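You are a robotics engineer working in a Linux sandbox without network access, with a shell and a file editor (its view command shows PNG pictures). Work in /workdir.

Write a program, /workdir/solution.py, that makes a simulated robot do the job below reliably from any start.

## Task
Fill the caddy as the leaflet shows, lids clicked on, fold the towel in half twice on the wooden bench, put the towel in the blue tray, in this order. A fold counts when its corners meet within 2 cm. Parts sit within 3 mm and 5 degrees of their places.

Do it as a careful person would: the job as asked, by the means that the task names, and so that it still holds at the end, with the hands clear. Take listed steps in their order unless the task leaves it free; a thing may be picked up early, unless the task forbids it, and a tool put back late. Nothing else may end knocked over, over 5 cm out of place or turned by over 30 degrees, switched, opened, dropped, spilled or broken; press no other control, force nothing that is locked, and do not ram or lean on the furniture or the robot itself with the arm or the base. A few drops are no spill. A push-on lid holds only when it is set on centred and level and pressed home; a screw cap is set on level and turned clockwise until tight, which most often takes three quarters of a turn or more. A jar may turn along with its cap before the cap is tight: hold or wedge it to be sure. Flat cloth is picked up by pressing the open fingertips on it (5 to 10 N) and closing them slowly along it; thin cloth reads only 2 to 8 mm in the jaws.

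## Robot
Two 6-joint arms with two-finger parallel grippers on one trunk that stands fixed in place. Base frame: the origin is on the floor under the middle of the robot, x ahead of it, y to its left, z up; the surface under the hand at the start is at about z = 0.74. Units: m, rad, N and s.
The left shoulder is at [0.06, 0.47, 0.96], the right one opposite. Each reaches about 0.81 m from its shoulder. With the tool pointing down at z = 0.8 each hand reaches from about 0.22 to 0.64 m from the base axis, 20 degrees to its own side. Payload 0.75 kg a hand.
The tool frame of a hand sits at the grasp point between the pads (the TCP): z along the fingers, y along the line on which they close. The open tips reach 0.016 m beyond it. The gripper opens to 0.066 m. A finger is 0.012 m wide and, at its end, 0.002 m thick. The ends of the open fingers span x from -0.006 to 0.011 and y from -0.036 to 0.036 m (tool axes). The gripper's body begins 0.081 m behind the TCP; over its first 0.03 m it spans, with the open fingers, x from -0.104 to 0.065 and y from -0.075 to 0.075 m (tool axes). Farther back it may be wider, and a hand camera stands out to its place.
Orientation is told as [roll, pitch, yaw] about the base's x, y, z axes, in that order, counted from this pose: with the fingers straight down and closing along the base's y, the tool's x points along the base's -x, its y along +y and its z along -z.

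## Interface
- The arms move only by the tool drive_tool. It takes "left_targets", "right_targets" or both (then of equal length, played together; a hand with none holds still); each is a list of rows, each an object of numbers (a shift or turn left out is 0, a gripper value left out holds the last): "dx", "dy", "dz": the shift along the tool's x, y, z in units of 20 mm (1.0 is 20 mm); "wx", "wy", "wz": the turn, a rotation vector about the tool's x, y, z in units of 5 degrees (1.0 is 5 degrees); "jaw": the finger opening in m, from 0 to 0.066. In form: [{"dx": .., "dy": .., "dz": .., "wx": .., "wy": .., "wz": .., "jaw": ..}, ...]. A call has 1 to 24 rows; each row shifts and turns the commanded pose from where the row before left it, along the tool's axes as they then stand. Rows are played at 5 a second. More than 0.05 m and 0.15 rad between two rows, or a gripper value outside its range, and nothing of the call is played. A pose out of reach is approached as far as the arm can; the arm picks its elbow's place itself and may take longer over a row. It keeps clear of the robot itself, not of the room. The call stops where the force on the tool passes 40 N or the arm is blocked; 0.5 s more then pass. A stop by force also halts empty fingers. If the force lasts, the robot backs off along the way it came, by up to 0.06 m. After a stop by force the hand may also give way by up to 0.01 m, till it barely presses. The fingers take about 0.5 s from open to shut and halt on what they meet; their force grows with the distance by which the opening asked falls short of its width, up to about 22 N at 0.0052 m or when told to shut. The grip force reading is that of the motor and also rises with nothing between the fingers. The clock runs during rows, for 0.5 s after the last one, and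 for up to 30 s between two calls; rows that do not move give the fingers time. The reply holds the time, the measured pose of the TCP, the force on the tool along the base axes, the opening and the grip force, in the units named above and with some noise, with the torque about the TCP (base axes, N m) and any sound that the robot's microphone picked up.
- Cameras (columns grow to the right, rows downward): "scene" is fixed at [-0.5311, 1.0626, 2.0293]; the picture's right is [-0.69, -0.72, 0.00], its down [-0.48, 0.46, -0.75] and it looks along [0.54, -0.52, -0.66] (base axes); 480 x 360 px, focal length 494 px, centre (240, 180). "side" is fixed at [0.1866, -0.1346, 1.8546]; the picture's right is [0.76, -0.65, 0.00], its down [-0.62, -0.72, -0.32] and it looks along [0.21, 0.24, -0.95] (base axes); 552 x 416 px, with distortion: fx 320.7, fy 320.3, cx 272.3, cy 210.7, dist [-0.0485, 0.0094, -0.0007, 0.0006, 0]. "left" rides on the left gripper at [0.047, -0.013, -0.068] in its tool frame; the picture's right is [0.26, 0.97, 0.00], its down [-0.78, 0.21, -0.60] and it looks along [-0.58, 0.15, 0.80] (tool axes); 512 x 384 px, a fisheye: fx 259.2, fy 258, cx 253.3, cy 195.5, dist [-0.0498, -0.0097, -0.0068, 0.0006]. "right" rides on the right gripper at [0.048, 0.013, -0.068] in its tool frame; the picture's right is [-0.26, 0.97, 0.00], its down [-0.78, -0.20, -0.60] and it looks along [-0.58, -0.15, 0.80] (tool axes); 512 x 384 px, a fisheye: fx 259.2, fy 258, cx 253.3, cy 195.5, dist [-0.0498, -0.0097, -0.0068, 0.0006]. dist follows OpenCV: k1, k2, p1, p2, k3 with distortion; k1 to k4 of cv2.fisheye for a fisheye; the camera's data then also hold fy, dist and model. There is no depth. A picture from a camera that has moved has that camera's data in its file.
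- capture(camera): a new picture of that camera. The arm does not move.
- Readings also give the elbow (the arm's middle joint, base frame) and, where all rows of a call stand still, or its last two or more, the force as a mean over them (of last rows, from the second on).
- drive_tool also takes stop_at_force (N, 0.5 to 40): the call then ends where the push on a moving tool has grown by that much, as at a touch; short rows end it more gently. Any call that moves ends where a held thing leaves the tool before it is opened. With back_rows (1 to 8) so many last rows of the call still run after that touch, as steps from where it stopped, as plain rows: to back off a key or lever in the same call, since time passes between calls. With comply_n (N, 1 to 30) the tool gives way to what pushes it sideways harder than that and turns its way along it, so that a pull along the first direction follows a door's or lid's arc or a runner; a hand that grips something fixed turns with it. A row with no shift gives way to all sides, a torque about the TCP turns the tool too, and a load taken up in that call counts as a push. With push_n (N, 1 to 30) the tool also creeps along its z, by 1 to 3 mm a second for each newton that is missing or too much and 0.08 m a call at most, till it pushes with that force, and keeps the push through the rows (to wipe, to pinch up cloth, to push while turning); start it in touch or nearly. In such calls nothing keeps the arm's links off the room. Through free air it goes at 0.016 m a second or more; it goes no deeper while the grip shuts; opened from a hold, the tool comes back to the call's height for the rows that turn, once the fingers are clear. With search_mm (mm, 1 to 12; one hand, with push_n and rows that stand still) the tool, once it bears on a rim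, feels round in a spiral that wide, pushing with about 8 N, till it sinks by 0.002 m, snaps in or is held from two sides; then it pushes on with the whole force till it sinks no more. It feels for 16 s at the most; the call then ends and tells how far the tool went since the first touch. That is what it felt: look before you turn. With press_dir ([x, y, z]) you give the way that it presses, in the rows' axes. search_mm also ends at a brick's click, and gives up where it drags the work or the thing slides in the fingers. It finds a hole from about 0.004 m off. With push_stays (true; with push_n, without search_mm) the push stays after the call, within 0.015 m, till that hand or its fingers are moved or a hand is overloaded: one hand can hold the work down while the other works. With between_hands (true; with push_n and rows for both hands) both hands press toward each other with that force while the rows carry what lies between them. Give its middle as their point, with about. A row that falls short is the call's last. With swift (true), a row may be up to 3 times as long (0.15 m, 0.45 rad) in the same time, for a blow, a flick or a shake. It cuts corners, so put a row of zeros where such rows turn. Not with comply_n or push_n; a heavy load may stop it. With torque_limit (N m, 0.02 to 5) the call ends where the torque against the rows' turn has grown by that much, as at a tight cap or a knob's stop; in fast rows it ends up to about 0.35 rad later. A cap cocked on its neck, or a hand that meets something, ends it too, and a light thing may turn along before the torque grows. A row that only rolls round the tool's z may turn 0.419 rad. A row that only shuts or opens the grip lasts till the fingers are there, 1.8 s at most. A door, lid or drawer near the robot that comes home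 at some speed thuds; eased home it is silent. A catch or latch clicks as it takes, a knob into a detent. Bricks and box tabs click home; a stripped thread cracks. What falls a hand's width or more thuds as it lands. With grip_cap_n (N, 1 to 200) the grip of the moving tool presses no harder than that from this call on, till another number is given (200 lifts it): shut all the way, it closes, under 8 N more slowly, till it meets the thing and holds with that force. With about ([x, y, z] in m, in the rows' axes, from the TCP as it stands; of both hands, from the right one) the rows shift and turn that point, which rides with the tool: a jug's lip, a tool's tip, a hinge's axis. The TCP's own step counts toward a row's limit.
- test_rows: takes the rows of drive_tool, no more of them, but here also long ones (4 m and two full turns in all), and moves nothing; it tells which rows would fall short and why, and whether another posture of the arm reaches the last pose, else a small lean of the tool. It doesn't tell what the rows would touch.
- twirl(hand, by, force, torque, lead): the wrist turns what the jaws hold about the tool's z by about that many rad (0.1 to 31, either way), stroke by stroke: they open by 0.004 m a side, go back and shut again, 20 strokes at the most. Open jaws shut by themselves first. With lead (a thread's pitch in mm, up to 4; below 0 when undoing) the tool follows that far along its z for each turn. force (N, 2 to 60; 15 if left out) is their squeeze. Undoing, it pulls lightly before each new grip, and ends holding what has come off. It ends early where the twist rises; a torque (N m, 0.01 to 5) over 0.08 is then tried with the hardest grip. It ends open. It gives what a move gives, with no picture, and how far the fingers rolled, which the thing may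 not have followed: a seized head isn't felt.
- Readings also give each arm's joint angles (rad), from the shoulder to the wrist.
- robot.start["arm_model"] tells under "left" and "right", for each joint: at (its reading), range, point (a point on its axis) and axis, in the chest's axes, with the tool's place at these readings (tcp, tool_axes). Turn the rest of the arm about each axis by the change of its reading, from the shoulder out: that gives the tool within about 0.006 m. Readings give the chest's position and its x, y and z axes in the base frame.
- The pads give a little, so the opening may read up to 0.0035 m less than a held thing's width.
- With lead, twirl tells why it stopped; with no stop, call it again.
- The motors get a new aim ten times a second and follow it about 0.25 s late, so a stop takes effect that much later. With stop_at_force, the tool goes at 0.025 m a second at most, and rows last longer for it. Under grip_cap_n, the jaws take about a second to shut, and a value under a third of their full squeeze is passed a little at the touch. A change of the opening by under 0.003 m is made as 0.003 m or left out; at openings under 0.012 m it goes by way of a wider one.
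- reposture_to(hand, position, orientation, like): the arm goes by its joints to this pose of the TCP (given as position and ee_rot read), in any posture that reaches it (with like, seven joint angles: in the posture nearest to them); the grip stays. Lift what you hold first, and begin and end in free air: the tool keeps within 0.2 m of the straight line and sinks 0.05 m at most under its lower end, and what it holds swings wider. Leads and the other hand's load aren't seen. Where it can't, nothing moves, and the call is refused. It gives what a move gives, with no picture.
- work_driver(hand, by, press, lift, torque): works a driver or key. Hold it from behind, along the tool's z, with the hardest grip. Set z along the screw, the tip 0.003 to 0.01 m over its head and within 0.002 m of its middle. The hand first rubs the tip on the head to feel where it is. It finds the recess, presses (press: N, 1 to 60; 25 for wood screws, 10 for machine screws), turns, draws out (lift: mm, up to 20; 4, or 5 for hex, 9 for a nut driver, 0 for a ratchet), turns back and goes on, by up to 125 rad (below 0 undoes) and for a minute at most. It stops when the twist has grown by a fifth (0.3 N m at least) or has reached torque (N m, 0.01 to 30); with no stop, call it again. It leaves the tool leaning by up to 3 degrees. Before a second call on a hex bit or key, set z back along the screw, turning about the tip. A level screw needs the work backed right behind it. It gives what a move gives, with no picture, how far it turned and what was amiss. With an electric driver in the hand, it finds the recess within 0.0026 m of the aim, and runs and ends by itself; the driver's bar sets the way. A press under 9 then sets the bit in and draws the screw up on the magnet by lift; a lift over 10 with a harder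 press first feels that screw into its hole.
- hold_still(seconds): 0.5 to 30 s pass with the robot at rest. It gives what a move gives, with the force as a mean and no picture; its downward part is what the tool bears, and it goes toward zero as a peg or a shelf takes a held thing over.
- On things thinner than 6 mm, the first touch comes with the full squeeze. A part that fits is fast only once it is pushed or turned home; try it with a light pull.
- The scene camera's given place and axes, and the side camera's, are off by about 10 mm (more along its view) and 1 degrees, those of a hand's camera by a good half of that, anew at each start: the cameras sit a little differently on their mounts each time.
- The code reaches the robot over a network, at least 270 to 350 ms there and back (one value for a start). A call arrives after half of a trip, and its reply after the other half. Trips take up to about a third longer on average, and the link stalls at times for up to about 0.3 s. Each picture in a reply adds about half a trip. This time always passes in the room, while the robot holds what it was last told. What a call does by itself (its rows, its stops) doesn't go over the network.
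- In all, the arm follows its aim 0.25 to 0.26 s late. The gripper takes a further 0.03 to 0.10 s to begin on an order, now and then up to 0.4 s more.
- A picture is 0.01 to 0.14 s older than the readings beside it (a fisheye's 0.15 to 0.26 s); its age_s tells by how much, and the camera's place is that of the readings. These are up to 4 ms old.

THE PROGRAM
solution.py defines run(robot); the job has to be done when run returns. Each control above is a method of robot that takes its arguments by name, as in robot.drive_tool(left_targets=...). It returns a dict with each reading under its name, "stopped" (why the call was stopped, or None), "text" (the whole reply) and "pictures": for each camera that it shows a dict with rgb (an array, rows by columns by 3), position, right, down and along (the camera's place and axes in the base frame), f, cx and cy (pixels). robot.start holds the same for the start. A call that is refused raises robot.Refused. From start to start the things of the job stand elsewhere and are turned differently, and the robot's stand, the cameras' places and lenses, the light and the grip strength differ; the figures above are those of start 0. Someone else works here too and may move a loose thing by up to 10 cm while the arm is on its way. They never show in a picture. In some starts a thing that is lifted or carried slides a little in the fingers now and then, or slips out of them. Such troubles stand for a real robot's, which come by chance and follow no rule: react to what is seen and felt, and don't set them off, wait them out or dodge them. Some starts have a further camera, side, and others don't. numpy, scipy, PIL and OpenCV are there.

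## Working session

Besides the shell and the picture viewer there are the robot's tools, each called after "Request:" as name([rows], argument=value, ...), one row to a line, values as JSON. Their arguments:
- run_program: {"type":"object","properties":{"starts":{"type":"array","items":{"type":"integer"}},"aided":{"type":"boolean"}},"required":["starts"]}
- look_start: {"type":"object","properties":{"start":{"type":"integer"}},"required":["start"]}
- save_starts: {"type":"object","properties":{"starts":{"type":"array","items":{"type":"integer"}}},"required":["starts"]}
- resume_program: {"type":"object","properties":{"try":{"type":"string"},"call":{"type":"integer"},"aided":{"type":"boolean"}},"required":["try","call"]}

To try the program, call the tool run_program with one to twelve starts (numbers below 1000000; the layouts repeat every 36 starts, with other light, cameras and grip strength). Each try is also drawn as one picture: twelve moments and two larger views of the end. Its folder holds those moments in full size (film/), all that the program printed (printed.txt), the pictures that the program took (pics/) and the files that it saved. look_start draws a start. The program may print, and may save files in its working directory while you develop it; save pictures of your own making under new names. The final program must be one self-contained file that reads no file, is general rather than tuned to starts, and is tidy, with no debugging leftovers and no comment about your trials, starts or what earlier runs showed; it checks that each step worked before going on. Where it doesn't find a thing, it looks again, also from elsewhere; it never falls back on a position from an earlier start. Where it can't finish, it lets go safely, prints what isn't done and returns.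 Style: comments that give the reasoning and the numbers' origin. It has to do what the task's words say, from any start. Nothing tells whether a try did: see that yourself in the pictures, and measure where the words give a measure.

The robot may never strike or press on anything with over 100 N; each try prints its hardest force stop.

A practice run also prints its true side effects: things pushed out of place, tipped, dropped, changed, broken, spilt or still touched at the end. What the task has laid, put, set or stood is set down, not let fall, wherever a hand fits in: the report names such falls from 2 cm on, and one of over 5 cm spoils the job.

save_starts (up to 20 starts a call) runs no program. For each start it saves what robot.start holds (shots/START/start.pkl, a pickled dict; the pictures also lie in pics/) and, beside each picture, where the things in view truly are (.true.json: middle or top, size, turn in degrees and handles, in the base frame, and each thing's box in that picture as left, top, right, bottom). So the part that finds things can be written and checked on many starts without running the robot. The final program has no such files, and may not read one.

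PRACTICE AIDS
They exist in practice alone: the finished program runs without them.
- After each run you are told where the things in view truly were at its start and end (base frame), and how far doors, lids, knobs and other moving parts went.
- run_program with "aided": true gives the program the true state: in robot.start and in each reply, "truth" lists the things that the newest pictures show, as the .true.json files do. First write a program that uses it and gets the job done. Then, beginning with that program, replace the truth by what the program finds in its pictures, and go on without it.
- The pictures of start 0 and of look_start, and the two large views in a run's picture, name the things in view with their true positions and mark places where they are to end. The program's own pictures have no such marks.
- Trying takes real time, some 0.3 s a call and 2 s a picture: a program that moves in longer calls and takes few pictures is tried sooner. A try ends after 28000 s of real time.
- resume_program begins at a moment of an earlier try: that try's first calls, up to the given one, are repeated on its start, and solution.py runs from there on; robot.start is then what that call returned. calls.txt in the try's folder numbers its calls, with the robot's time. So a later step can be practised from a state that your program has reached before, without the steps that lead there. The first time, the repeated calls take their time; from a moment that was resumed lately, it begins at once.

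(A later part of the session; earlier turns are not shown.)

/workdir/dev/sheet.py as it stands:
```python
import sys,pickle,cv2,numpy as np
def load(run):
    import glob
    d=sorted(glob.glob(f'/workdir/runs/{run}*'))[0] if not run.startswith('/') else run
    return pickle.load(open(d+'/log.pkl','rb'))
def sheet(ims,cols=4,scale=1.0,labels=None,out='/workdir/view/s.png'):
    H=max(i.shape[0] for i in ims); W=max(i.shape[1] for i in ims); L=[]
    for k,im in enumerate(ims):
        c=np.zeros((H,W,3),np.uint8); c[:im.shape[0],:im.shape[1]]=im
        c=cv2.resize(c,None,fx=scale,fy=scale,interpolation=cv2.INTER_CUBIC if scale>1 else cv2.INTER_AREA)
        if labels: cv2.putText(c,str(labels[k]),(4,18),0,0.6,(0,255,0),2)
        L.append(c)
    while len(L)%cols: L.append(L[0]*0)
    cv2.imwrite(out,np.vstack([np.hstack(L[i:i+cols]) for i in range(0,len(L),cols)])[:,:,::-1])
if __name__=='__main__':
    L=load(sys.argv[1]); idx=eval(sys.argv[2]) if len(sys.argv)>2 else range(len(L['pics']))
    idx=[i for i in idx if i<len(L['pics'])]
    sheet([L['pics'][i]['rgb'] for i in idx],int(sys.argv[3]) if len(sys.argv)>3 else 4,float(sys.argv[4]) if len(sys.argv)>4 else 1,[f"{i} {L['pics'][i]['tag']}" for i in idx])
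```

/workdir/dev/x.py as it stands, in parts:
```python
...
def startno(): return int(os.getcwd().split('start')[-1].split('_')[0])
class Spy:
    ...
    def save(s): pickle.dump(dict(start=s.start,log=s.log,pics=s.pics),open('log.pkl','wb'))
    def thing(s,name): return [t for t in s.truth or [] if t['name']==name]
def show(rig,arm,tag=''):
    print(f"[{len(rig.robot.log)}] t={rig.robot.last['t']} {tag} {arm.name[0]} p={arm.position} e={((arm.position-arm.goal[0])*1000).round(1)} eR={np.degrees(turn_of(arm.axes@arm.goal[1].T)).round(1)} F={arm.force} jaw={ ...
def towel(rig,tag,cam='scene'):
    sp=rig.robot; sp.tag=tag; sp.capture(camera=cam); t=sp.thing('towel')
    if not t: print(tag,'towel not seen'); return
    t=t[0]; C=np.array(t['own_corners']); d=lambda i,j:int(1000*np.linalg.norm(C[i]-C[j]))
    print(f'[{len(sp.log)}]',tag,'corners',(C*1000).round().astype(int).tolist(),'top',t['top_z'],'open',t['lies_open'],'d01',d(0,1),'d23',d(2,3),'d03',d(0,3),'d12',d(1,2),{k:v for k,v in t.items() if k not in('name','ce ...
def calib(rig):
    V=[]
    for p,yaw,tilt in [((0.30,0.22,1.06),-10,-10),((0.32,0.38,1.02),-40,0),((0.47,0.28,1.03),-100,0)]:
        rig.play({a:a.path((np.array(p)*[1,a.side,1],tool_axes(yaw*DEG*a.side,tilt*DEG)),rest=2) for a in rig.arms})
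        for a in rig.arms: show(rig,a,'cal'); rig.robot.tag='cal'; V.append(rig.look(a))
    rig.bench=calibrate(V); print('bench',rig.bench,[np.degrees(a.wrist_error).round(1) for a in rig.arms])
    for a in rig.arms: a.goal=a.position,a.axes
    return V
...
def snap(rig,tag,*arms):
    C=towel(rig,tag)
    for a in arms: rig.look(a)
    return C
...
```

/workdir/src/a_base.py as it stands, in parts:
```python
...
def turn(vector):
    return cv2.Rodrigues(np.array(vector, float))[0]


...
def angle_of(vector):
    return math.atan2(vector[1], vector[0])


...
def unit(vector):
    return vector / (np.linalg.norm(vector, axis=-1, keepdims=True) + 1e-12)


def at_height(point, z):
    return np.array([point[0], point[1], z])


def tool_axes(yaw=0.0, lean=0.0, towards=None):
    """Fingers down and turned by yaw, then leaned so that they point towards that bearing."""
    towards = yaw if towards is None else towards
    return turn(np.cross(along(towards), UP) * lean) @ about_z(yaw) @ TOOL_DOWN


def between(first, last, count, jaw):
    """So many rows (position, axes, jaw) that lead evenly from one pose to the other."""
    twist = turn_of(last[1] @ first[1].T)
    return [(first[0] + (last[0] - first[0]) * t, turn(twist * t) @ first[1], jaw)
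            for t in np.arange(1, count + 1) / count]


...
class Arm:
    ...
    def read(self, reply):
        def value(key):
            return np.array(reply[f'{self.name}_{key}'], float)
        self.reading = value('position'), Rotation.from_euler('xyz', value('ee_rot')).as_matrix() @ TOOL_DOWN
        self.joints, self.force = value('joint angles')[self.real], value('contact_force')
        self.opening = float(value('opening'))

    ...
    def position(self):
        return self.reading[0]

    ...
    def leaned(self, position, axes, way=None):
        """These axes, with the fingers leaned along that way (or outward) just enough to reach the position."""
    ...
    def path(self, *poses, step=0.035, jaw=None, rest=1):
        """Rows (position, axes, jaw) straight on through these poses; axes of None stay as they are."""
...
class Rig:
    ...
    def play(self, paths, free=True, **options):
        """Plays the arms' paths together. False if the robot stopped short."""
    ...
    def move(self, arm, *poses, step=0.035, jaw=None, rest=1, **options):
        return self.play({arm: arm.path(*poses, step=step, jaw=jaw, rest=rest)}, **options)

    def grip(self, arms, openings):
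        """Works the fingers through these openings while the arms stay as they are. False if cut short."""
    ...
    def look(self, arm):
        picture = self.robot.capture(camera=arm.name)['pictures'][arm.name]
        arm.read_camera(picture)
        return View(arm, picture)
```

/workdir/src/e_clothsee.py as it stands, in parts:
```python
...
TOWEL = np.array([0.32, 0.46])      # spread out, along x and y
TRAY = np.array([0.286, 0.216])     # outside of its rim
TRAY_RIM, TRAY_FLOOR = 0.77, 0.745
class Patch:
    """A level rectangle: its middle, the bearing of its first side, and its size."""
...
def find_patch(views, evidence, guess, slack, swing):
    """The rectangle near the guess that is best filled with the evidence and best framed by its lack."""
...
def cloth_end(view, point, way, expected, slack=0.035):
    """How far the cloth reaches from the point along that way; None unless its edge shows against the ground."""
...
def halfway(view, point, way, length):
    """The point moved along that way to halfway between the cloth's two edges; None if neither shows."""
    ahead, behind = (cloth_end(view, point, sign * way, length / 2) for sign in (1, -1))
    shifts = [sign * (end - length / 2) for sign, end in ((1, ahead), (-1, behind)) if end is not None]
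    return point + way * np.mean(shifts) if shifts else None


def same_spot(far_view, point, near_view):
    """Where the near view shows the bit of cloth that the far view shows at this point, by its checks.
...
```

```bash
cd /workdir; cat dev/x.py; cat solution.py; cat dev/cl.py dev/v3.py dev/rp.py
```

```text
# experiment harness: final modules plus logging
import sys,os,glob,pickle; sys.path[:0]=['/workdir/dev']
import numpy as np
np.set_printoptions(precision=4, suppress=True, linewidth=200)
for f in sorted(glob.glob('/workdir/src/[a-z]_*.py')): exec(compile(open(f).read(),f,'exec'),globals())
def startno(): return int(os.getcwd().split('start')[-1].split('_')[0])
class Spy:
    def __init__(s,robot):
        s.r=robot; s.start=robot.start; s.Refused=robot.Refused; s.log=[]; s.pics=[]; s.last=robot.start; s.tag=''; s.truth=robot.start.get('truth')
        sys.stdout=open('out.txt','w',buffering=1)
    def __getattr__(s,name):
        def f(**kw):
            r=getattr(s.r,name)(**kw); s.log.append(dict(name=name,kw=kw,reply={k:v for k,v in r.items() if k!='pictures'})); s.truth=r.get('truth')
            if 'left_position' in r: s.last=r
            if name=='capture':
                p=dict(r['pictures'][kw['camera']]); p.update(cam=kw['camera'],tag=s.tag,truth=r.get('truth'),reading={k:v for k,v in s.last.items() if k not in('pictures','truth','text')},call=len(s.log)); s.pics.append(p)
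            if r.get('stopped'): print(f'[{len(s.log)}] STOPPED',r['stopped'])
            for l in r['text'].split('\n'):
                if 'heard' in l or 'short' in l: print(f'[{len(s.log)}]',l[:200])
            return r
        return f
    def save(s): pickle.dump(dict(start=s.start,log=s.log,pics=s.pics),open('log.pkl','wb'))
    def thing(s,name): return [t for t in s.truth or [] if t['name']==name]
def show(rig,arm,tag=''):
    print(f"[{len(rig.robot.log)}] t={rig.robot.last['t']} {tag} {arm.name[0]} p={arm.position} e={((arm.position-arm.goal[0])*1000).round(1)} eR={np.degrees(turn_of(arm.axes@arm.goal[1].T)).round(1)} F={arm.force} jaw={arm.opening}")
def towel(rig,tag,cam='scene'):
    sp=rig.robot; sp.tag=tag; sp.capture(camera=cam); t=sp.thing('towel')
    if not t: print(tag,'towel not seen'); return
    t=t[0]; C=np.array(t['own_corners']); d=lambda i,j:int(1000*np.linalg.norm(C[i]-C[j]))
    print(f'[{len(sp.log)}]',tag,'corners',(C*1000).round().astype(int).tolist(),'top',t['top_z'],'open',t['lies_open'],'d01',d(0,1),'d23',d(2,3),'d03',d(0,3),'d12',d(1,2),{k:v for k,v in t.items() if k not in('name','centre','corners','own_corners','top_z','lies_open','box')} or ''); return C
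def calib(rig):
    V=[]
    for p,yaw,tilt in [((0.30,0.22,1.06),-10,-10),((0.32,0.38,1.02),-40,0),((0.47,0.28,1.03),-100,0)]:
        rig.play({a:a.path((np.array(p)*[1,a.side,1],tool_axes(yaw*DEG*a.side,tilt*DEG)),rest=2) for a in rig.arms})
        for a in rig.arms: show(rig,a,'cal'); rig.robot.tag='cal'; V.append(rig.look(a))
    rig.bench=calibrate(V); print('bench',rig.bench,[np.degrees(a.wrist_error).round(1) for a in rig.arms])
    for a in rig.arms: a.goal=a.position,a.axes
    return V
def fold1(rig,x=None,lean=25):
    sp=rig.robot; V=calib(rig); C=towel(rig,'start'); L,R=rig.arms; b=rig.bench
    T=find_patch(V,cloth_evidence,Patch(np.r_[b[0]-0.08,b[1],0.742],0,TOWEL),0.12,12*DEG)
    rig.tray=find_patch(V[1::2],tray_evidence,Patch(np.r_[b[0]-0.14,b[1]-0.365,TRAY_RIM],0,TRAY),0.12,12*DEG)
    f,u=T.ways
    up=lambda a,b:tool_axes(b-a.side*90*DEG,(12 if a is L else 0)*DEG,b+90*DEG)
    P={a:(T.middle+u*a.side*(0.23-0.04),up(a,T.bearing)) for a in rig.arms}
    rig.play({a:a.path(holding(a,at_height(p,0.97),tool_axes(T.bearing-a.side*90*DEG)),rest=2) for a,(p,A) in P.items()}); sp.tag='high'
    H={a:rig.look(a) for a in P}
    M={a:halfway(H[a],p,f,0.32) for a,(p,A) in P.items()}
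    rig.play({a:a.path(holding(a,at_height(M[a],0.815),A),jaw=PINCH,rest=2) for a,(p,A) in P.items()}); sp.tag='low'
    for a,(p,A) in P.items():
        q=same_spot(H[a],M[a],rig.look(a)); P[a]=(M[a] if q is None else q,A)
    pinch(rig,P)
    mid=(P[L][0]+P[R][0])/2; half=np.linalg.norm(P[L][0]-P[R][0])/2-0.002
    rig.play({a:a.path(holding(a,at_height(p,0.905),A),step=0.015,rest=0) for a,(p,A) in P.items()})
    x=x or max(0.31,b[0]-0.34+0.05)
    mid[1]=max(mid[1],rig.tray.middle[1]+0.108+0.03+0.23)
    lay_down(rig,{a:(np.array([x,mid[1]+a.side*half,0]),up(a,0)) for a in P},AHEAD,0.14,lean=lean*DEG)
    rig.play({a:a.path((at_height(a.goal[0],0.93),None),jaw=OPEN) for a in P})
    return towel(rig,'fold 1')
def snap(rig,tag,*arms):
    C=towel(rig,tag)
    for a in arms: rig.look(a)
    return C
def fold2(rig,C,g=0.078,w=0.042,edge=0.003,short=0.034):
    L,R=rig.arms; u=unit((C[3]+C[2]-C[0]-C[1])*[1,1,0]); f=np.cross(u,UP)
    q=C[1]-f*g+u*(w/2+edge); B=tool_axes(angle_of(f))
    rig.play({L:L.path((np.array([0.40,0.30,0.98]),tool_axes(-90*DEG,-10*DEG))),R:R.path((at_height(q,0.85),B),jaw=w)})
    pinch(rig,{R:(q,B)},w); snap(rig,'pinched')
    rig.move(R,(at_height(q-u*0.03,0.80),B),(at_height(q-u*0.09,0.985),B),step=0.012,rest=2); C=snap(rig,'up')
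    e=(C[2]+C[3])/2-f*g-u*short
    rig.move(R,holding(R,at_height(e-u*0.20,0.95),B),holding(R,at_height(e-u*0.12,0.90),B),holding(R,at_height(e-u*0.04,0.82),B),holding(R,at_height(e,0.756),B),step=0.012,rest=2); snap(rig,'laid',R)
    rig.grip([R],[0.01,0.02,0.03,0.03])
    rig.move(R,(R.goal[0]+UP*0.06,None),holding(R,at_height(e-u*0.08-f*0.03,0.92),B),jaw=0.03,rest=0); rig.move(R,R.goal,jaw=OPEN,rest=2); return snap(rig,'fold 2',R),u,f
def edge_pinch(rig,arm,point,out,w=0.055,gap=0.005,static=1.0,lean=(2,2),push=10,tag=''):
    """point: near the edge; out: outward direction. gap: outer tip beyond the edge"""
    f=np.cross(out,UP); f=f*np.sign(f[0]); A0=arm.leaned(at_height(point,0.80),tool_axes(angle_of(f)),f)
    ax=lambda l:turn(np.cross(-out,UP)*l*DEG)@A0
    pose=lambda p,h,l:(at_height(p,BENCH_Z+h)-ax(l)[:,2]*TIP,ax(l))
    c=point+out*(gap-w/2)
    rig.move(arm,pose(c,0.05,lean[0]),jaw=w,rest=2); rig.robot.tag='hover'; v=rig.look(arm)
    e=cloth_end(v,at_height(point,0.742),out,0.0)
    if e is not None: c=c+out*e
    rig.move(arm,pose(c,0.018,lean[0]),step=0.012); rig.move(arm,pose(c,0.014,lean[0]))
    rig.play({arm:arm.path(pose(c,0,lean[0]),step=0.005,rest=0)+[(*pose(c,0,lean[0]),w,push/2)]*2},free=False)
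    h=arm.position[2]+arm.axes[2,2]*TIP-BENCH_Z
    rig.play({arm:[(*pose(c,h,lean[0]),w,push)]*2},free=False); z1=arm.position[2]+arm.axes[2,2]*TIP; F1=arm.force[2]
    J=[*np.arange(w-0.0035,0,-0.0035),0,0,0]
    for k in range(3):
        ok=rig.play({arm:[(*pose(c-out*static*(w-j)/2,h,np.interp(w-j,[0,0.015],lean)),j,push) for j in J]},free=False)
        if ok: break
        J=[j for j in J if j<arm.opening]or[0,0]
    print(f'{tag} edge {e and round(e*1000)} h {h*1000:.1f} z {z1*1000:.1f} F {F1} {arm.force[2]} jaw {arm.opening*1000:.1f} e {((arm.position-arm.goal[0])@out*1000):.1f}')
    c=c-out*static*w/2
    rig.play({arm:[(*pose(c,h,lean[1]),0,push/2)]+arm.path(pose(c,0.02,0),step=0.007)}); rig.robot.tag='held'; rig.look(arm)
    return c

def release(rig,arm,way,mode):
    g=arm.goal[0]
    if mode==0:
        rig.grip([arm],[0.01,0.02,0.03,0.03]); rig.move(arm,(g+UP*0.06,None))
    else:
        rig.play({arm:[(g+UP*h+way*b,arm.goal[1],j) for h,b,j in[(0,0,0.012),(0,0,0.02),(0.003,0,0.025),(0.01,0.003,0.025),(0.02,0.008,0.025),(0.035,0.012,0.025),(0.05,0.015,0.025),(0.06,0.015,0.025)]]})
exec(open('/workdir/dev/x.py').read())
def run(robot):
    sp=Spy(robot); rig=Rig(sp); n=startno()//36; L,R=rig.arms
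    w,mode,h=[(0.036,0,0.016),(0.045,0,0.016),(0.055,0,0.016),(0.036,1,0.022),(0.045,1,0.022),(0.055,1,0.022)][n%6]; print('variant',w,mode,h)
    try:
        C=fold1(rig); rig.look(L); rig.look(R)
        rig.move(L,(np.array([0.40,0.30,0.98]),tool_axes(-90*DEG,-10*DEG)))
        u=unit((C[3]+C[2]-C[0]-C[1])*[1,1,0]); f=np.cross(u,UP); p=(C[0]+C[1])/2-f*0.074; B=tool_axes(angle_of(f))
        rig.move(R,(at_height(p+u*0.02,0.86),B))
        c=edge_pinch(rig,R,p,-u,w=w,gap=0.004,lean=(1.5,1.5),push=8,tag='two')
        rig.move(R,(at_height(c-u*0.04,0.80),B),(at_height(c-u*0.11,0.985),B),step=0.012,rest=2); C=snap(rig,'up')
        if min(C[0][2],C[1][2])<0.85: print('FAILED',R.opening); return
        ue=np.cross(UP,f); e=(C[2]+C[3])/2-f*0.074-u*(w-0.012)
        rig.move(R,holding(R,at_height(e-u*0.20,0.95),B),holding(R,at_height(e-u*0.12,0.90),B),holding(R,at_height(e-u*0.04,0.82),B),holding(R,at_height(e,0.74+h),B),step=0.012,rest=2); snap(rig,'laid',R)
        release(rig,R,-u,mode)
        rig.move(R,holding(R,at_height(e-u*0.08-f*0.03,0.92),B),jaw=OPEN,rest=2); C=snap(rig,'fold 2',R)
        if np.ptp(C,0).max()>0.04: return
        w=max(w,0.045); c=edge_pinch(rig,R,C.mean(0)-f*0.075,u,w=w,gap=0.004,lean=(3,2),push=8,tag='four')
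        rig.move(R,holding(R,at_height(c-u*0.0,0.80),B),holding(R,at_height(c-u*0.06,0.90),B),holding(R,at_height(c-u*0.13,0.99),B),step=0.015,rest=2); C=snap(rig,'hanging')
        if C[:,2].min()<0.85: print('FAILED',R.opening); return
        tray=rig.tray; a=tray.ways[0]; hang=0.23-w; e=tray.middle-a*(0.11-w+0.012); B=tool_axes(tray.bearing-90*DEG)
        rig.move(R,holding(R,at_height(e+a*(hang+0.04),TRAY_FLOOR+hang+0.06),B),step=0.015,rest=6)
        rig.move(R,holding(R,at_height(e+a*(hang-0.03),TRAY_FLOOR+hang-0.025),B),holding(R,at_height(e+a*0.04,TRAY_FLOOR+0.07),B),holding(R,at_height(e,TRAY_FLOOR+h),B),step=0.012,rest=2); snap(rig,'laid',R)
        release(rig,R,a,mode)
        rig.move(R,(at_height(tray.middle-[0.05,0,0],0.97),tool_axes(0)),jaw=OPEN); snap(rig,'in tray',R)
    finally: sp.save()
import sys,re,glob,numpy as np
# compact cloth log: corners relative to corner 0
for d in sorted(glob.glob(f'/workdir/runs/{sys.argv[1]}*'),key=lambda d:int(re.search(r'start(\d+)',d)[1])):
    print('==',d.split('/')[-1])
    for l in open(d+'/out.txt'):
        m=re.match(r'\[(\d+)\] (.*) corners (\[\[.*\]\]) top (\S+) open (\S+)',l)
        if m and re.search(sys.argv[2],m[2]):
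            C=np.array(eval(m[3])); sp=max(np.linalg.norm(a-b) for a in C for b in C)
            if sp<150: print(f'  {m[2]:8s}',C[0].tolist(),*[(c-C[0]).tolist() for c in C[1:]],'spread',int(sp),'top',m[4])
            else: print(f'  {m[2]:8s}',C[0].tolist(),(C[1]-C[0]).tolist(),C[3].tolist(),(C[2]-C[3]).tolist(),'top',m[4])
        elif len(sys.argv)>3 and re.search(sys.argv[3],l): print('    ',re.sub(r' +',' ',re.sub(r' p=\[.*?\]| eR=\[.*?\]| t=\S+','',l))[:150].strip())
from rp import *
import re
# rows: starts; columns: the first picture for each regex (in order)
ims=[];lab=[]; cols=sys.argv[3].split(',')
for s in eval(sys.argv[2]):
    L=load(f'{sys.argv[1]}_start{s}'); P=[p for p in L['pics'] if p['cam'] in SIDE]; k=0
    for c in cols:
        m=[i for i in range(k,len(P)) if re.search(c,P[i]['tag']+' '+P[i]['cam'])]
        if m: k=m[0]+1; ims.append(P[m[0]]['rgb'][:300,40:472]); lab.append(f"{s} {P[m[0]]['tag']}")
        else: ims.append(np.zeros((300,432,3),np.uint8)); lab.append('')
sheet(ims,len(cols),float(sys.argv[4]),lab)
# replay helpers: build arms and views from a saved log
import sys; sys.path[:0]=['/workdir/src','/workdir/dev']
from sheet import *
import numpy as np, glob
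np.set_printoptions(precision=4, suppress=True, linewidth=200)
G={}
for f in sorted(glob.glob('/workdir/src/[a-z]_*.py')): exec(compile(open(f).read(),f,'exec'),G)
globals().update({k:v for k,v in G.items() if not k.startswith('__')})
def arms_of(L): return {h:Arm(h,L['start']) for h in SIDE}
def view_of(arms,p):
    a=arms[p['cam']]; a.read(p['reading']); v=View(a,p); v.truth=p.get('truth'); v.tag=p.get('tag'); return v
def th(T,name): return [t for t in T if t['name']==name]
def rect(v,x0=0.1,x1=0.9,y0=-0.7,y1=0.75,res=0.002,z=0.74,img=None,cam=None):
    X,Y=np.meshgrid(np.arange(x1,x0,-res),np.arange(y1,y0,-res),indexing='ij')
    uv=(cam or v.camera).project(np.dstack([X,Y,X*0+z])); return sample(v.rgb if img is None else img,uv,cv2.BORDER_CONSTANT)
```

```bash
cd /workdir; python dev/cl.py 017 'fold|hang|laid|tray' 'two edge|four edge|variant|FAILED'; ls runs/017_start80; cat runs/017_start80/printed.txt | head -20
```

```text
== 017_start3
     variant 0.036 0 0.016
  laid     [425, -245, 741] [9, 6, 0] [452, 216, 741] [0, 5, 1] top 0.771
  fold 1   [425, -245, 741] [9, 6, 0] [452, 216, 741] [0, 5, 1] top 0.756
     two edge -1 h 1.3 z 741.4 F 4.6 15.6 jaw 10.1 e 4.5
  laid     [394, -79, 749] [16, 36, 40] [45, 69, -6] [44, 67, -8] spread 82 top 0.789
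  fold 2   [395, -71, 745] [34, 70, 2] [44, 61, -2] [43, 59, -4] spread 77 top 0.773
== 017_start43
     variant 0.045 0 0.016
  laid     [433, -242, 742] [10, 6, -1] [457, 217, 741] [4, 6, 1] top 0.777
  fold 1   [432, -244, 742] [10, 6, -1] [455, 215, 741] [5, 6, 1] top 0.757
     two edge -3 h 0.8 z 740.9 F 2.1 12.8 jaw 4.8 e 4.8
  laid     [429, -77, 750] [8, -1, 2] [22, 63, -7] [17, 58, -9] spread 67 top 0.783
  fold 2   [440, -7, 746] [11, 6, 0] [11, -7, -3] [6, -12, -5] spread 19 top 0.779
     four edge 1 h 2.1 z 742.1 F 8.2 7.5 jaw 3.3 e 4.3
  hanging  [432, -209, 1016] [-33, 91, -27] [378, -177, 814] [27, 54, 171] top 1.028
     FAILED 0.0033
== 017_start80
     variant 0.055 0 0.016
  laid     [431, -285, 742] [12, 8, -1] [443, 176, 741] [-1, 8, 1] top 0.771
  fold 1   [430, -284, 742] [13, 7, -1] [443, 176, 741] [-1, 8, 1] top 0.756
     two edge -2 h 1.3 z 741.4 F 7.2 16.6 jaw 11.5 e 6.4
  laid     [428, -118, 750] [8, 4, 0] [15, 78, -8] [15, 70, -9] spread 79 top 0.778
  fold 2   [431, -46, 748] [7, 9, 1] [12, 6, -6] [12, -2, -7] spread 14 top 0.778
     four edge 1 h 1.0 z 741.0 F 4.5 6.5 jaw 4.1 e 5.3
  hanging  [393, -264, 1034] [21, 15, 6] [25, 28, -13] [30, 43, -21] spread 56 top 1.04
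  laid     [307, -453, 788] [6, -10, -12] [18, -6, -16] [62, -7, 6] spread 62 top 0.811
  in tray  [279, -431, 746] [38, -40, 10] [44, -37, 9] [52, -33, 53] spread 81 top 0.799
== 017_start130
     variant 0.036 1 0.022
== 017_start147
     variant 0.045 1 0.022
  laid     [423, -242, 742] [11, 6, -1] [446, 219, 741] [2, 6, 1] top 0.774
  fold 1   [422, -241, 742] [11, 6, -1] [446, 219, 741] [2, 7, 1] top 0.756
     two edge 0 h 0.7 z 740.7 F 1.5 14.2 jaw 5.2 e 4.8
  laid     [414, -76, 757] [8, 1, -2] [25, 62, -15] [22, 57, -16] spread 68 top 0.792
  fold 2   [422, -1, 745] [12, 5, -2] [17, -13, -3] [14, -18, -4] spread 23 top 0.778
     four edge -3 h 1.4 z 741.5 F 7.8 5.7 jaw 3.1 e 1.8
  hanging  [392, -229, 1007] [-5, 14, 6] [296, -167, 795] [123, -28, 197] top 1.026
     FAILED 0.0029
== 017_start184
     variant 0.055 1 0.022
  laid     [432, -189, 741] [11, 7, 0] [446, 271, 741] [3, 7, 1] top 0.779
  fold 1   [431, -187, 741] [11, 7, 0] [446, 273, 741] [2, 7, 1] top 0.756
     two edge -6 h 0.8 z 740.8 F 3.5 13.2 jaw 8.1 e 3.5
  laid     [422, -37, 760] [8, 0, -2] [21, 81, -18] [19, 74, -19] spread 85 top 0.79
  fold 2   [428, 44, 746] [11, 3, -1] [15, 0, -4] [13, -7, -5] spread 15 top 0.774
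     four edge 8 h 3.7 z 743.7 F 6.8 7.0 jaw 14.2 e 1.9
  hanging  [422, -173, 1017] [2, 0, -4] [399, -114, 807] [40, -8, 194] top 1.025
     FAILED 0.0133
== 017_start235
     variant 0.036 0 0.016
  laid     [442, -174, 741] [10, 6, 0] [445, 287, 741] [0, 6, 1] top 0.781
  fold 1   [443, -174, 741] [10, 6, 0] [445, 287, 741] [0, 6, 1] top 0.756
     two edge -8 h 6.1 z 746.3 F 3.2 11.6 jaw 3.1 e 4.3
  laid     [420, -22, 744] [-17, -14, 22] [34, 69, -1] [32, 68, -3] spread 100 top 0.786
  fold 2   [421, -23, 744] [38, 77, 1] [33, 70, -1] [31, 69, -3] spread 85 top 0.787
== 017_start268
     variant 0.045 0 0.016
  laid     [448, -224, 742] [11, 11, -1] [444, 237, 741] [2, 8, 1] top 0.773
  fold 1   [444, -220, 742] [11, 10, -1] [444, 240, 741] [1, 8, 1] top 0.757
     two edge -5 h 1.7 z 741.7 F 3.5 14.8 jaw 5.1 e 4.3
  laid     [415, -81, 746] [20, 14, 26] [30, 88, -4] [29, 81, -5] spread 93 top 0.791
  fold 2   [435, 7, 746] [9, 0, -2] [10, 0, -4] [9, -7, -5] spread 12 top 0.767
     four edge 11 h 2.7 z 742.7 F 7.7 7.4 jaw 3.1 e 5.5
  hanging  [441, -195, 992] [-6, -7, -11] [435, -151, 809] [-5, -34, 171] top 1.019
     FAILED 0.0031
calls.txt
film
film.png
log.pkl
out.txt
pics
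printed.txt
solution.py
```

```bash
cd /workdir; python dev/v3.py 017 '(80,43,184)' 'hover right,held right,hover right,held right,laid right|in tray right' 0.7; cat dev/sheet.py; cat dev/lay.py
```

```text
import sys,pickle,cv2,numpy as np
def load(run):
    import glob
    d=sorted(glob.glob(f'/workdir/runs/{run}*'))[0] if not run.startswith('/') else run
    return pickle.load(open(d+'/log.pkl','rb'))
def sheet(ims,cols=4,scale=1.0,labels=None,out='/workdir/view/s.png'):
    H=max(i.shape[0] for i in ims); W=max(i.shape[1] for i in ims); L=[]
    for k,im in enumerate(ims):
        c=np.zeros((H,W,3),np.uint8); c[:im.shape[0],:im.shape[1]]=im
        c=cv2.resize(c,None,fx=scale,fy=scale,interpolation=cv2.INTER_CUBIC if scale>1 else cv2.INTER_AREA)
        if labels: cv2.putText(c,str(labels[k]),(4,18),0,0.6,(0,255,0),2)
        L.append(c)
    while len(L)%cols: L.append(L[0]*0)
    cv2.imwrite(out,np.vstack([np.hstack(L[i:i+cols]) for i in range(0,len(L),cols)])[:,:,::-1])
if __name__=='__main__':
    L=load(sys.argv[1]); idx=eval(sys.argv[2]) if len(sys.argv)>2 else range(len(L['pics']))
    idx=[i for i in idx if i<len(L['pics'])]
    sheet([L['pics'][i]['rgb'] for i in idx],int(sys.argv[3]) if len(sys.argv)>3 else 4,float(sys.argv[4]) if len(sys.argv)>4 else 1,[f"{i} {L['pics'][i]['tag']}" for i in idx])
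import json,glob,numpy as np
for s in range(36):
    th={}
    for f in sorted(glob.glob(f'shots/{s}/pics/*.true.json')):
        for t in json.load(open(f))['things']: th.setdefault(t['name'],{}).update(t)
    C=np.array(th['towel']['corners'])[:, :2]; T=th['blue tray']; cad=th['topping caddy']; b=th['wooden bench']
    T=T.get('centre',T.get('top')); c=C.mean(0)
    print(s,'fr %.2f'%(b['top'][0]-0.33),'tw %.2f %.2f'%tuple(c),'y %.2f %.2f'%(C[:,1].min(),C[:,1].max()),'tray %.3f %.3f'%tuple(T[:2]),'gap %.0f'%(1000*(C[:,1].min()-T[1]-0.108)),'cad %.2f %.2f'%tuple(cad['centre'][:2]))
```

View /workdir/view/s.png

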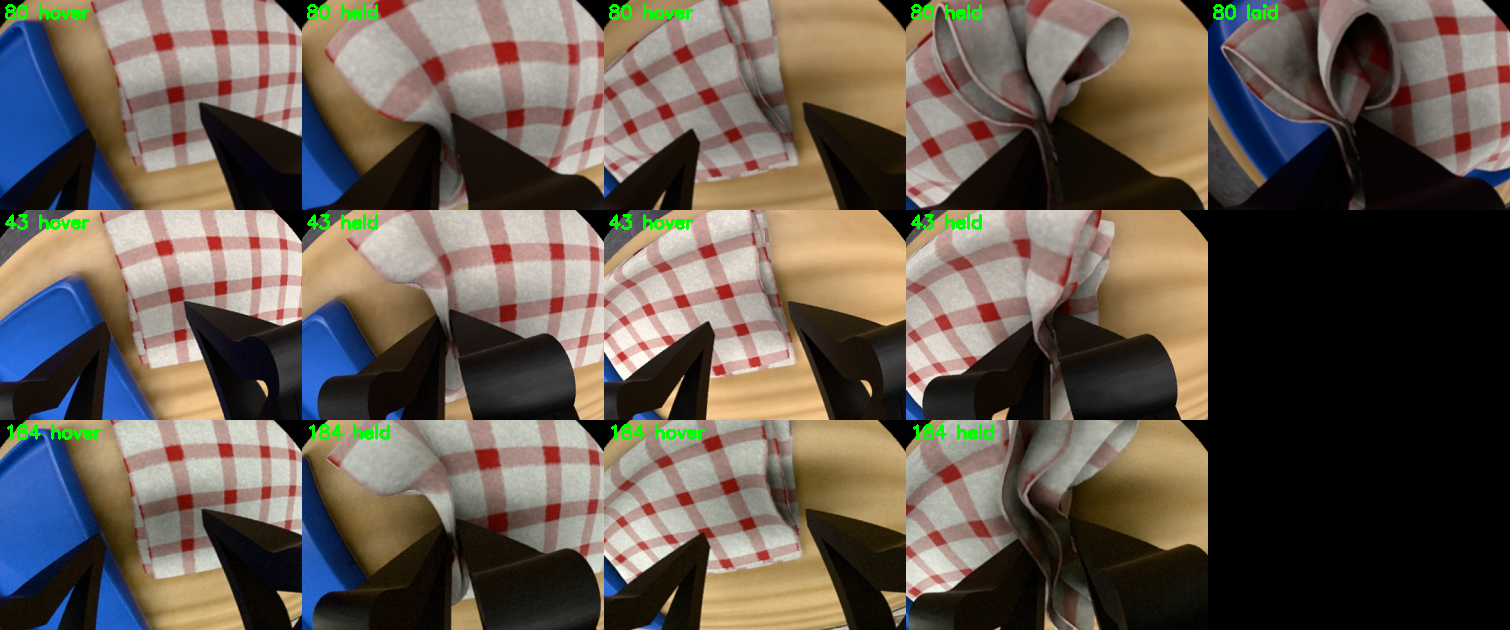

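```bash
cd /workdir; cat >> src/e_clothsee.py <<'EOF'


def cloth_corner(view, corner, first, second, slack=0.035):
    """The cloth's corner near this one, from its two edges, whose outward ways are given; None if one is hidden."""
    for _ in range(2):
        for way, other in ((first, second), (second, first)):
            end = cloth_end(view, corner - other * 0.035, way, 0.0, slack)
            if end is None:
                return None
            corner = corner + way * end
    return corner
EOF
cat > src/f_cloth.py <<'EOF'


# ---------------------------------------------------------------- handling cloth

PINCH = 0.042       # opening for a pinch from above: the pleat is then deep enough to hold
EDGE_PINCH = 0.055  # opening for a pinch at an edge; with less, the corners flop over when it is laid down
CLOTH_PUSH = 9.0    # newtons on the fingertips
AHEAD = np.array([1.0, 0.0, 0.0])


def tips_at(point, axes):
    """The pose that has the fingertips at this point."""
    return point - axes[:, 2] * TIP, axes


def holding(arm, tips, axes):
    """The pose that has the fingertips at this point, leaned as little as the arm's reach allows."""
    return tips_at(tips, arm.leaned(tips + UP * TIP, axes))


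def pinch(rig, places, width, slide=None, push=CLOTH_PUSH):
    """Presses the open fingertips on the cloth and shuts them slowly. places: arm -> (tips' point, axes).

    With slide, the hand moves that way as it shuts, so that one finger stays put and the other sweeps to it.
    """
    arms = list(places)

    def above(arm, height):
        point, axes = places[arm]
        return tips_at(at_height(point, BENCH_Z + height), axes)

    for height, step in ((0.02, 0.015), (0.016, 0.01)):
        rig.play({arm: arm.path(above(arm, height), step=step, jaw=width) for arm in arms})
    rig.play({arm: arm.path(above(arm, 0), step=0.005, rest=0) + [(*above(arm, 0), width, push / 2)] * 2
              for arm in arms}, free=False)
    # The cloth's thickness and the height's error are now in the reading: push on from there.
    poses = {arm: (at_height(arm.goal[0], arm.position[2]), arm.goal[1]) for arm in arms}
    for arm in arms: show(rig,arm,'touch')  #D
    rig.play({arm: [(*poses[arm], width, push)] for arm in arms}, free=False)

    def row(arm, jaw, force):
        return poses[arm][0] + (0 if slide is None else slide * (width - jaw) / 2), poses[arm][1], jaw, force

    jaws = [*np.arange(width - 0.0035, 0, -0.0035), 0, 0, 0]    # smaller steps than 3 mm are left out
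    for _ in range(3):      # cloth that shifts between the pads can stop the call
        if rig.play({arm: [row(arm, jaw, push) for jaw in jaws] for arm in arms}, free=False):
            break
        jaws = [jaw for jaw in jaws if jaw < max(arm.opening for arm in arms)] + [0]
    for arm in arms: show(rig,arm,'shut')  #D
    rig.play({arm: [row(arm, 0, push / 2)] + arm.path((row(arm, 0, 0)[0] + UP * 0.02, None), step=0.007)
              for arm in arms})


def pinch_edge(rig, arm, point, outward, tilt, width=EDGE_PINCH, gap=0.004):
    """Takes all layers at the edge near this point: one fingertip starts on the bench and sweeps them to the other.

    The tilt makes up for the layers under the inner fingertip. Returns where the edge lay, or None if it isn't there.
    """
    ahead = np.cross(outward, UP)
    ahead *= np.sign(ahead[0])
    axes = turn(np.cross(UP, outward) * tilt) @ arm.leaned(at_height(point, 0.8), tool_axes(angle_of(ahead)), ahead)
    rig.move(arm, tips_at(at_height(point + outward * (gap - width / 2), BENCH_Z + 0.05), axes), jaw=width, rest=2)
    rig.robot.tag='hover'  #D
    end = cloth_end(rig.look(arm), at_height(point, BENCH_Z + 0.002), outward, 0.0)
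    print('edge',end)  #D
    if end is None:
        return None
    point = point + outward * end
    pinch(rig, {arm: (point + outward * (gap - width / 2), axes)}, width, -outward, 8.0)
    return point


def lay_down(rig, ends, way, hanging, floor=BENCH_Z, lean=0.0, clear=0.03):
    """Lays hanging cloth flat, so that it trails along that way. ends: arm -> (where the tips end, upright axes).

    The hem first meets the ground at a shallow angle, so that every layer trails the same way;
    then the hands sink no faster than they draw, which keeps the cloth from piling up.
    """
    def pose(arm, back, height, share=0.0):
        end, axes = ends[arm]
        return holding(arm, at_height(end + way * back, floor + height), turn(np.cross(way, UP) * lean * share) @ axes)

    rig.play({arm: arm.path(pose(arm, hanging + 0.06, hanging + clear), step=0.015, rest=6) for arm in ends})
    towel(rig,'ready')  #D
    paths = {}
    for arm in ends:
        stops = [arm.goal, pose(arm, hanging - 0.03, hanging - 0.025), pose(arm, 0.05, 0.045, 0.4), pose(arm, 0, 0.012, 1)]
        paths[arm] = [row for a, b, count in zip(stops, stops[1:], (8, 11, 5)) for row in between(a, b, count, 0.0)]
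    rig.play(paths)
    snap(rig,'laid',*ends)  #D
    rig.grip(ends, [0.024] * 3)
    rig.play({arm: arm.path((arm.goal[0] - arm.goal[1][:, 2] * 0.06, None), step=0.012, rest=0) for arm in ends})
EOF
python - <<'EOF'
import re
s=open('/workdir/dev/x.py').read()
s=s[:s.index('def fold1(')]+'''def snap(rig,tag,*arms):
    C=towel(rig,tag)
    for a in arms: rig.look(a)
    return C
def fold1(rig,x=None,lean=25):
    sp=rig.robot; V=calib(rig); C=towel(rig,'start'); L,R=rig.arms; b=rig.bench
    T=find_patch(V,cloth_evidence,Patch(np.r_[b[0]-0.08,b[1],0.742],0,TOWEL),0.12,12*DEG)
    rig.tray=find_patch(V[1::2],tray_evidence,Patch(np.r_[b[0]-0.14,b[1]-0.365,TRAY_RIM],0,TRAY),0.12,12*DEG)
    f,u=T.ways
    up=lambda a,b:tool_axes(b-a.side*90*DEG,(12 if a is L else 0)*DEG,b+90*DEG)
    P={a:(T.middle+u*a.side*(0.23-0.04),up(a,T.bearing)) for a in rig.arms}
    rig.play({a:a.path(holding(a,at_height(p,0.97),tool_axes(T.bearing-a.side*90*DEG)),rest=2) for a,(p,A) in P.items()}); sp.tag='high'
    H={a:rig.look(a) for a in P}
    M={a:halfway(H[a],p,f,0.32) for a,(p,A) in P.items()}
    for a in M:
        if M[a] is None: print('HALFWAY NONE',a.name); M[a]=P[a][0]
    rig.play({a:a.path(holding(a,at_height(M[a],0.815),A),jaw=PINCH,rest=2) for a,(p,A) in P.items()}); sp.tag='low'
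    for a,(p,A) in P.items():
        q=same_spot(H[a],M[a],rig.look(a)); P[a]=((M[a] if q is None else q)-f*(0.001 if a is L else 0.005),A)
    pinch(rig,P,PINCH)
    mid=(P[L][0]+P[R][0])/2; half=np.linalg.norm(P[L][0]-P[R][0])/2-0.002
    rig.play({a:a.path(holding(a,at_height(p,0.905),A),step=0.015,rest=0) for a,(p,A) in P.items()})
    x=x or max(0.31,b[0]-0.34+0.05)
    mid[1]=max(mid[1],rig.tray.middle[1]+0.108+0.03+0.23)
    lay_down(rig,{a:(np.array([x,mid[1]+a.side*half,0]),up(a,0)) for a in P},AHEAD,0.14,lean=lean*DEG)
    rig.play({a:a.path(holding(a,np.array([x+0.02,mid[1]+a.side*0.17,0.93]),tool_axes(0)),jaw=OPEN,rest=2) for a in P})
    rig.strip=Patch(np.array([x+0.055,mid[1],0.742]),0,(0.16,0.46))
    return towel(rig,'fold 1')
def err(tag,p,C,*idx):
    print(tag,None if p is None else ((p-C[list(idx)].mean(0))[:2]*1000).round())
def fold2(rig,C,left_at=0.04):
    sp=rig.robot; L,R=rig.arms; sp.tag='strip'; V={a:rig.look(a) for a in rig.arms}
    S=find_patch(list(V.values()),cloth_evidence,rig.strip,0.05,9*DEG); f,u=S.ways
    K={a:cloth_corner(V[a],S.middle+f*0.08+u*a.side*0.23,f,u*a.side) for a in V}
    err('corner R',K[R],C,0,1); err('corner L',K[L],C,2,3)
    u=unit(K[L]-K[R]); f=np.cross(u,UP); g=0.078; w=EDGE_PINCH; B=tool_axes(angle_of(f))
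    rig.move(L,(np.array([K[L][0]-0.12,0.22,0.95]),tool_axes(-30*DEG)))
    p=pinch_edge(rig,R,K[R]-f*g,-u,1.5*DEG); c=p+u*(w-0.004); snap(rig,'held',R)
    drag=max(0,K[L][1]-left_at)
    rig.move(R,(at_height(c-u*0.04,0.80),B),(at_height(c-u*(drag-0.105),0.985),B),step=0.012,rest=2); C=snap(rig,'up')
    if min(C[0][2],C[1][2])<0.85: print('FAILED',R.opening); return
    k=K[L]-u*drag
    rig.move(L,holding(L,at_height(k-f*0.10+u*0.05,0.90),tool_axes(-30*DEG)),rest=2); sp.tag='static'
    kl=cloth_corner(rig.look(L),k,f,u,0.06); err('static guess',k,C,2,3); err('static L',kl,C,2,3)
    rig.move(L,(np.array([0.33,0.30,0.98]),tool_axes(-30*DEG)))
    if kl is not None: k=kl
    e=lambda k:k-f*(g-0.007)-u*(w-0.008)
    rig.move(R,holding(R,at_height(e(k)-u*0.20,0.95),B),holding(R,at_height(e(k)-u*0.12,0.90),B),step=0.012,rest=2); C=towel(rig,'over')
    kr=cloth_corner(rig.look(R),k,f,u,0.02); err('static L now',k,C,2,3); err('static R',kr,C,2,3)
    rig.move(R,holding(R,at_height(e(k)-u*0.04,0.82),B),holding(R,at_height(e(k),0.758),B),step=0.012,rest=2); snap(rig,'laid',R)
    rig.grip([R],[0.01,0.02,0.03,0.03]); rig.move(R,(R.goal[0]+UP*0.06,None))
    rig.move(R,holding(R,at_height(k-u*0.115-f*0.12,0.93),B),jaw=OPEN,rest=2); rig.folded=Patch(k-u*0.115-f*0.08,angle_of(f),(0.16,0.225))
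    return snap(rig,'fold 2')
'''
open('/workdir/dev/x.py','w').write(s)
EOF
cat > solution.py <<'EOF'
exec(open('/workdir/dev/x.py').read())
def run(robot):
    sp=Spy(robot); rig=Rig(sp); n=startno()//36; L,R=rig.arms
    side,tilt,w=[(1,6,0.055),(1,10,0.055),(-1,3,0.06)][n%3]; print('variant',side,tilt,w)
    try:
        C=fold1(rig); C=fold2(rig,C)
        if C is None or np.ptp(C,0).max()>0.04: return
        P=find_patch([rig.look(R)],cloth_evidence,rig.folded,0.04,12*DEG); f,u=P.ways; out=u*side
        p=pinch_edge(rig,R,P.middle+out*0.112,out,tilt*DEG,w,0.006); snap(rig,'held',R); c=p-out*w; B=tool_axes(P.bearing)
        rig.move(R,holding(R,at_height(c,0.80),B),holding(R,at_height(c-out*0.05,0.89),B),holding(R,at_height(c-out*0.12,0.97),B),step=0.015,rest=2); C=snap(rig,'hanging',R)
        if side>0 and C[:,2].min()<0.85: print('FAILED',R.opening); return
        tray=rig.tray; a=tray.ways[0]; hang=0.23-w; e=tray.middle+a*(0.115-w+0.01); B=tool_axes(tray.bearing-side*90*DEG)
        lay_down(rig,{R:(e,B)},-a,hang,TRAY_FLOOR,25*DEG,0.055)
        rig.move(R,(at_height(tray.middle-[0.05,0,0],0.97),tool_axes(0)),jaw=OPEN); snap(rig,'in tray',R); print('tray',tray.middle,sp.thing('blue tray'))
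    finally: sp.save()
EOF
python -c "exec(open('/workdir/dev/x.py').read())"
```

```text
(no output)
```

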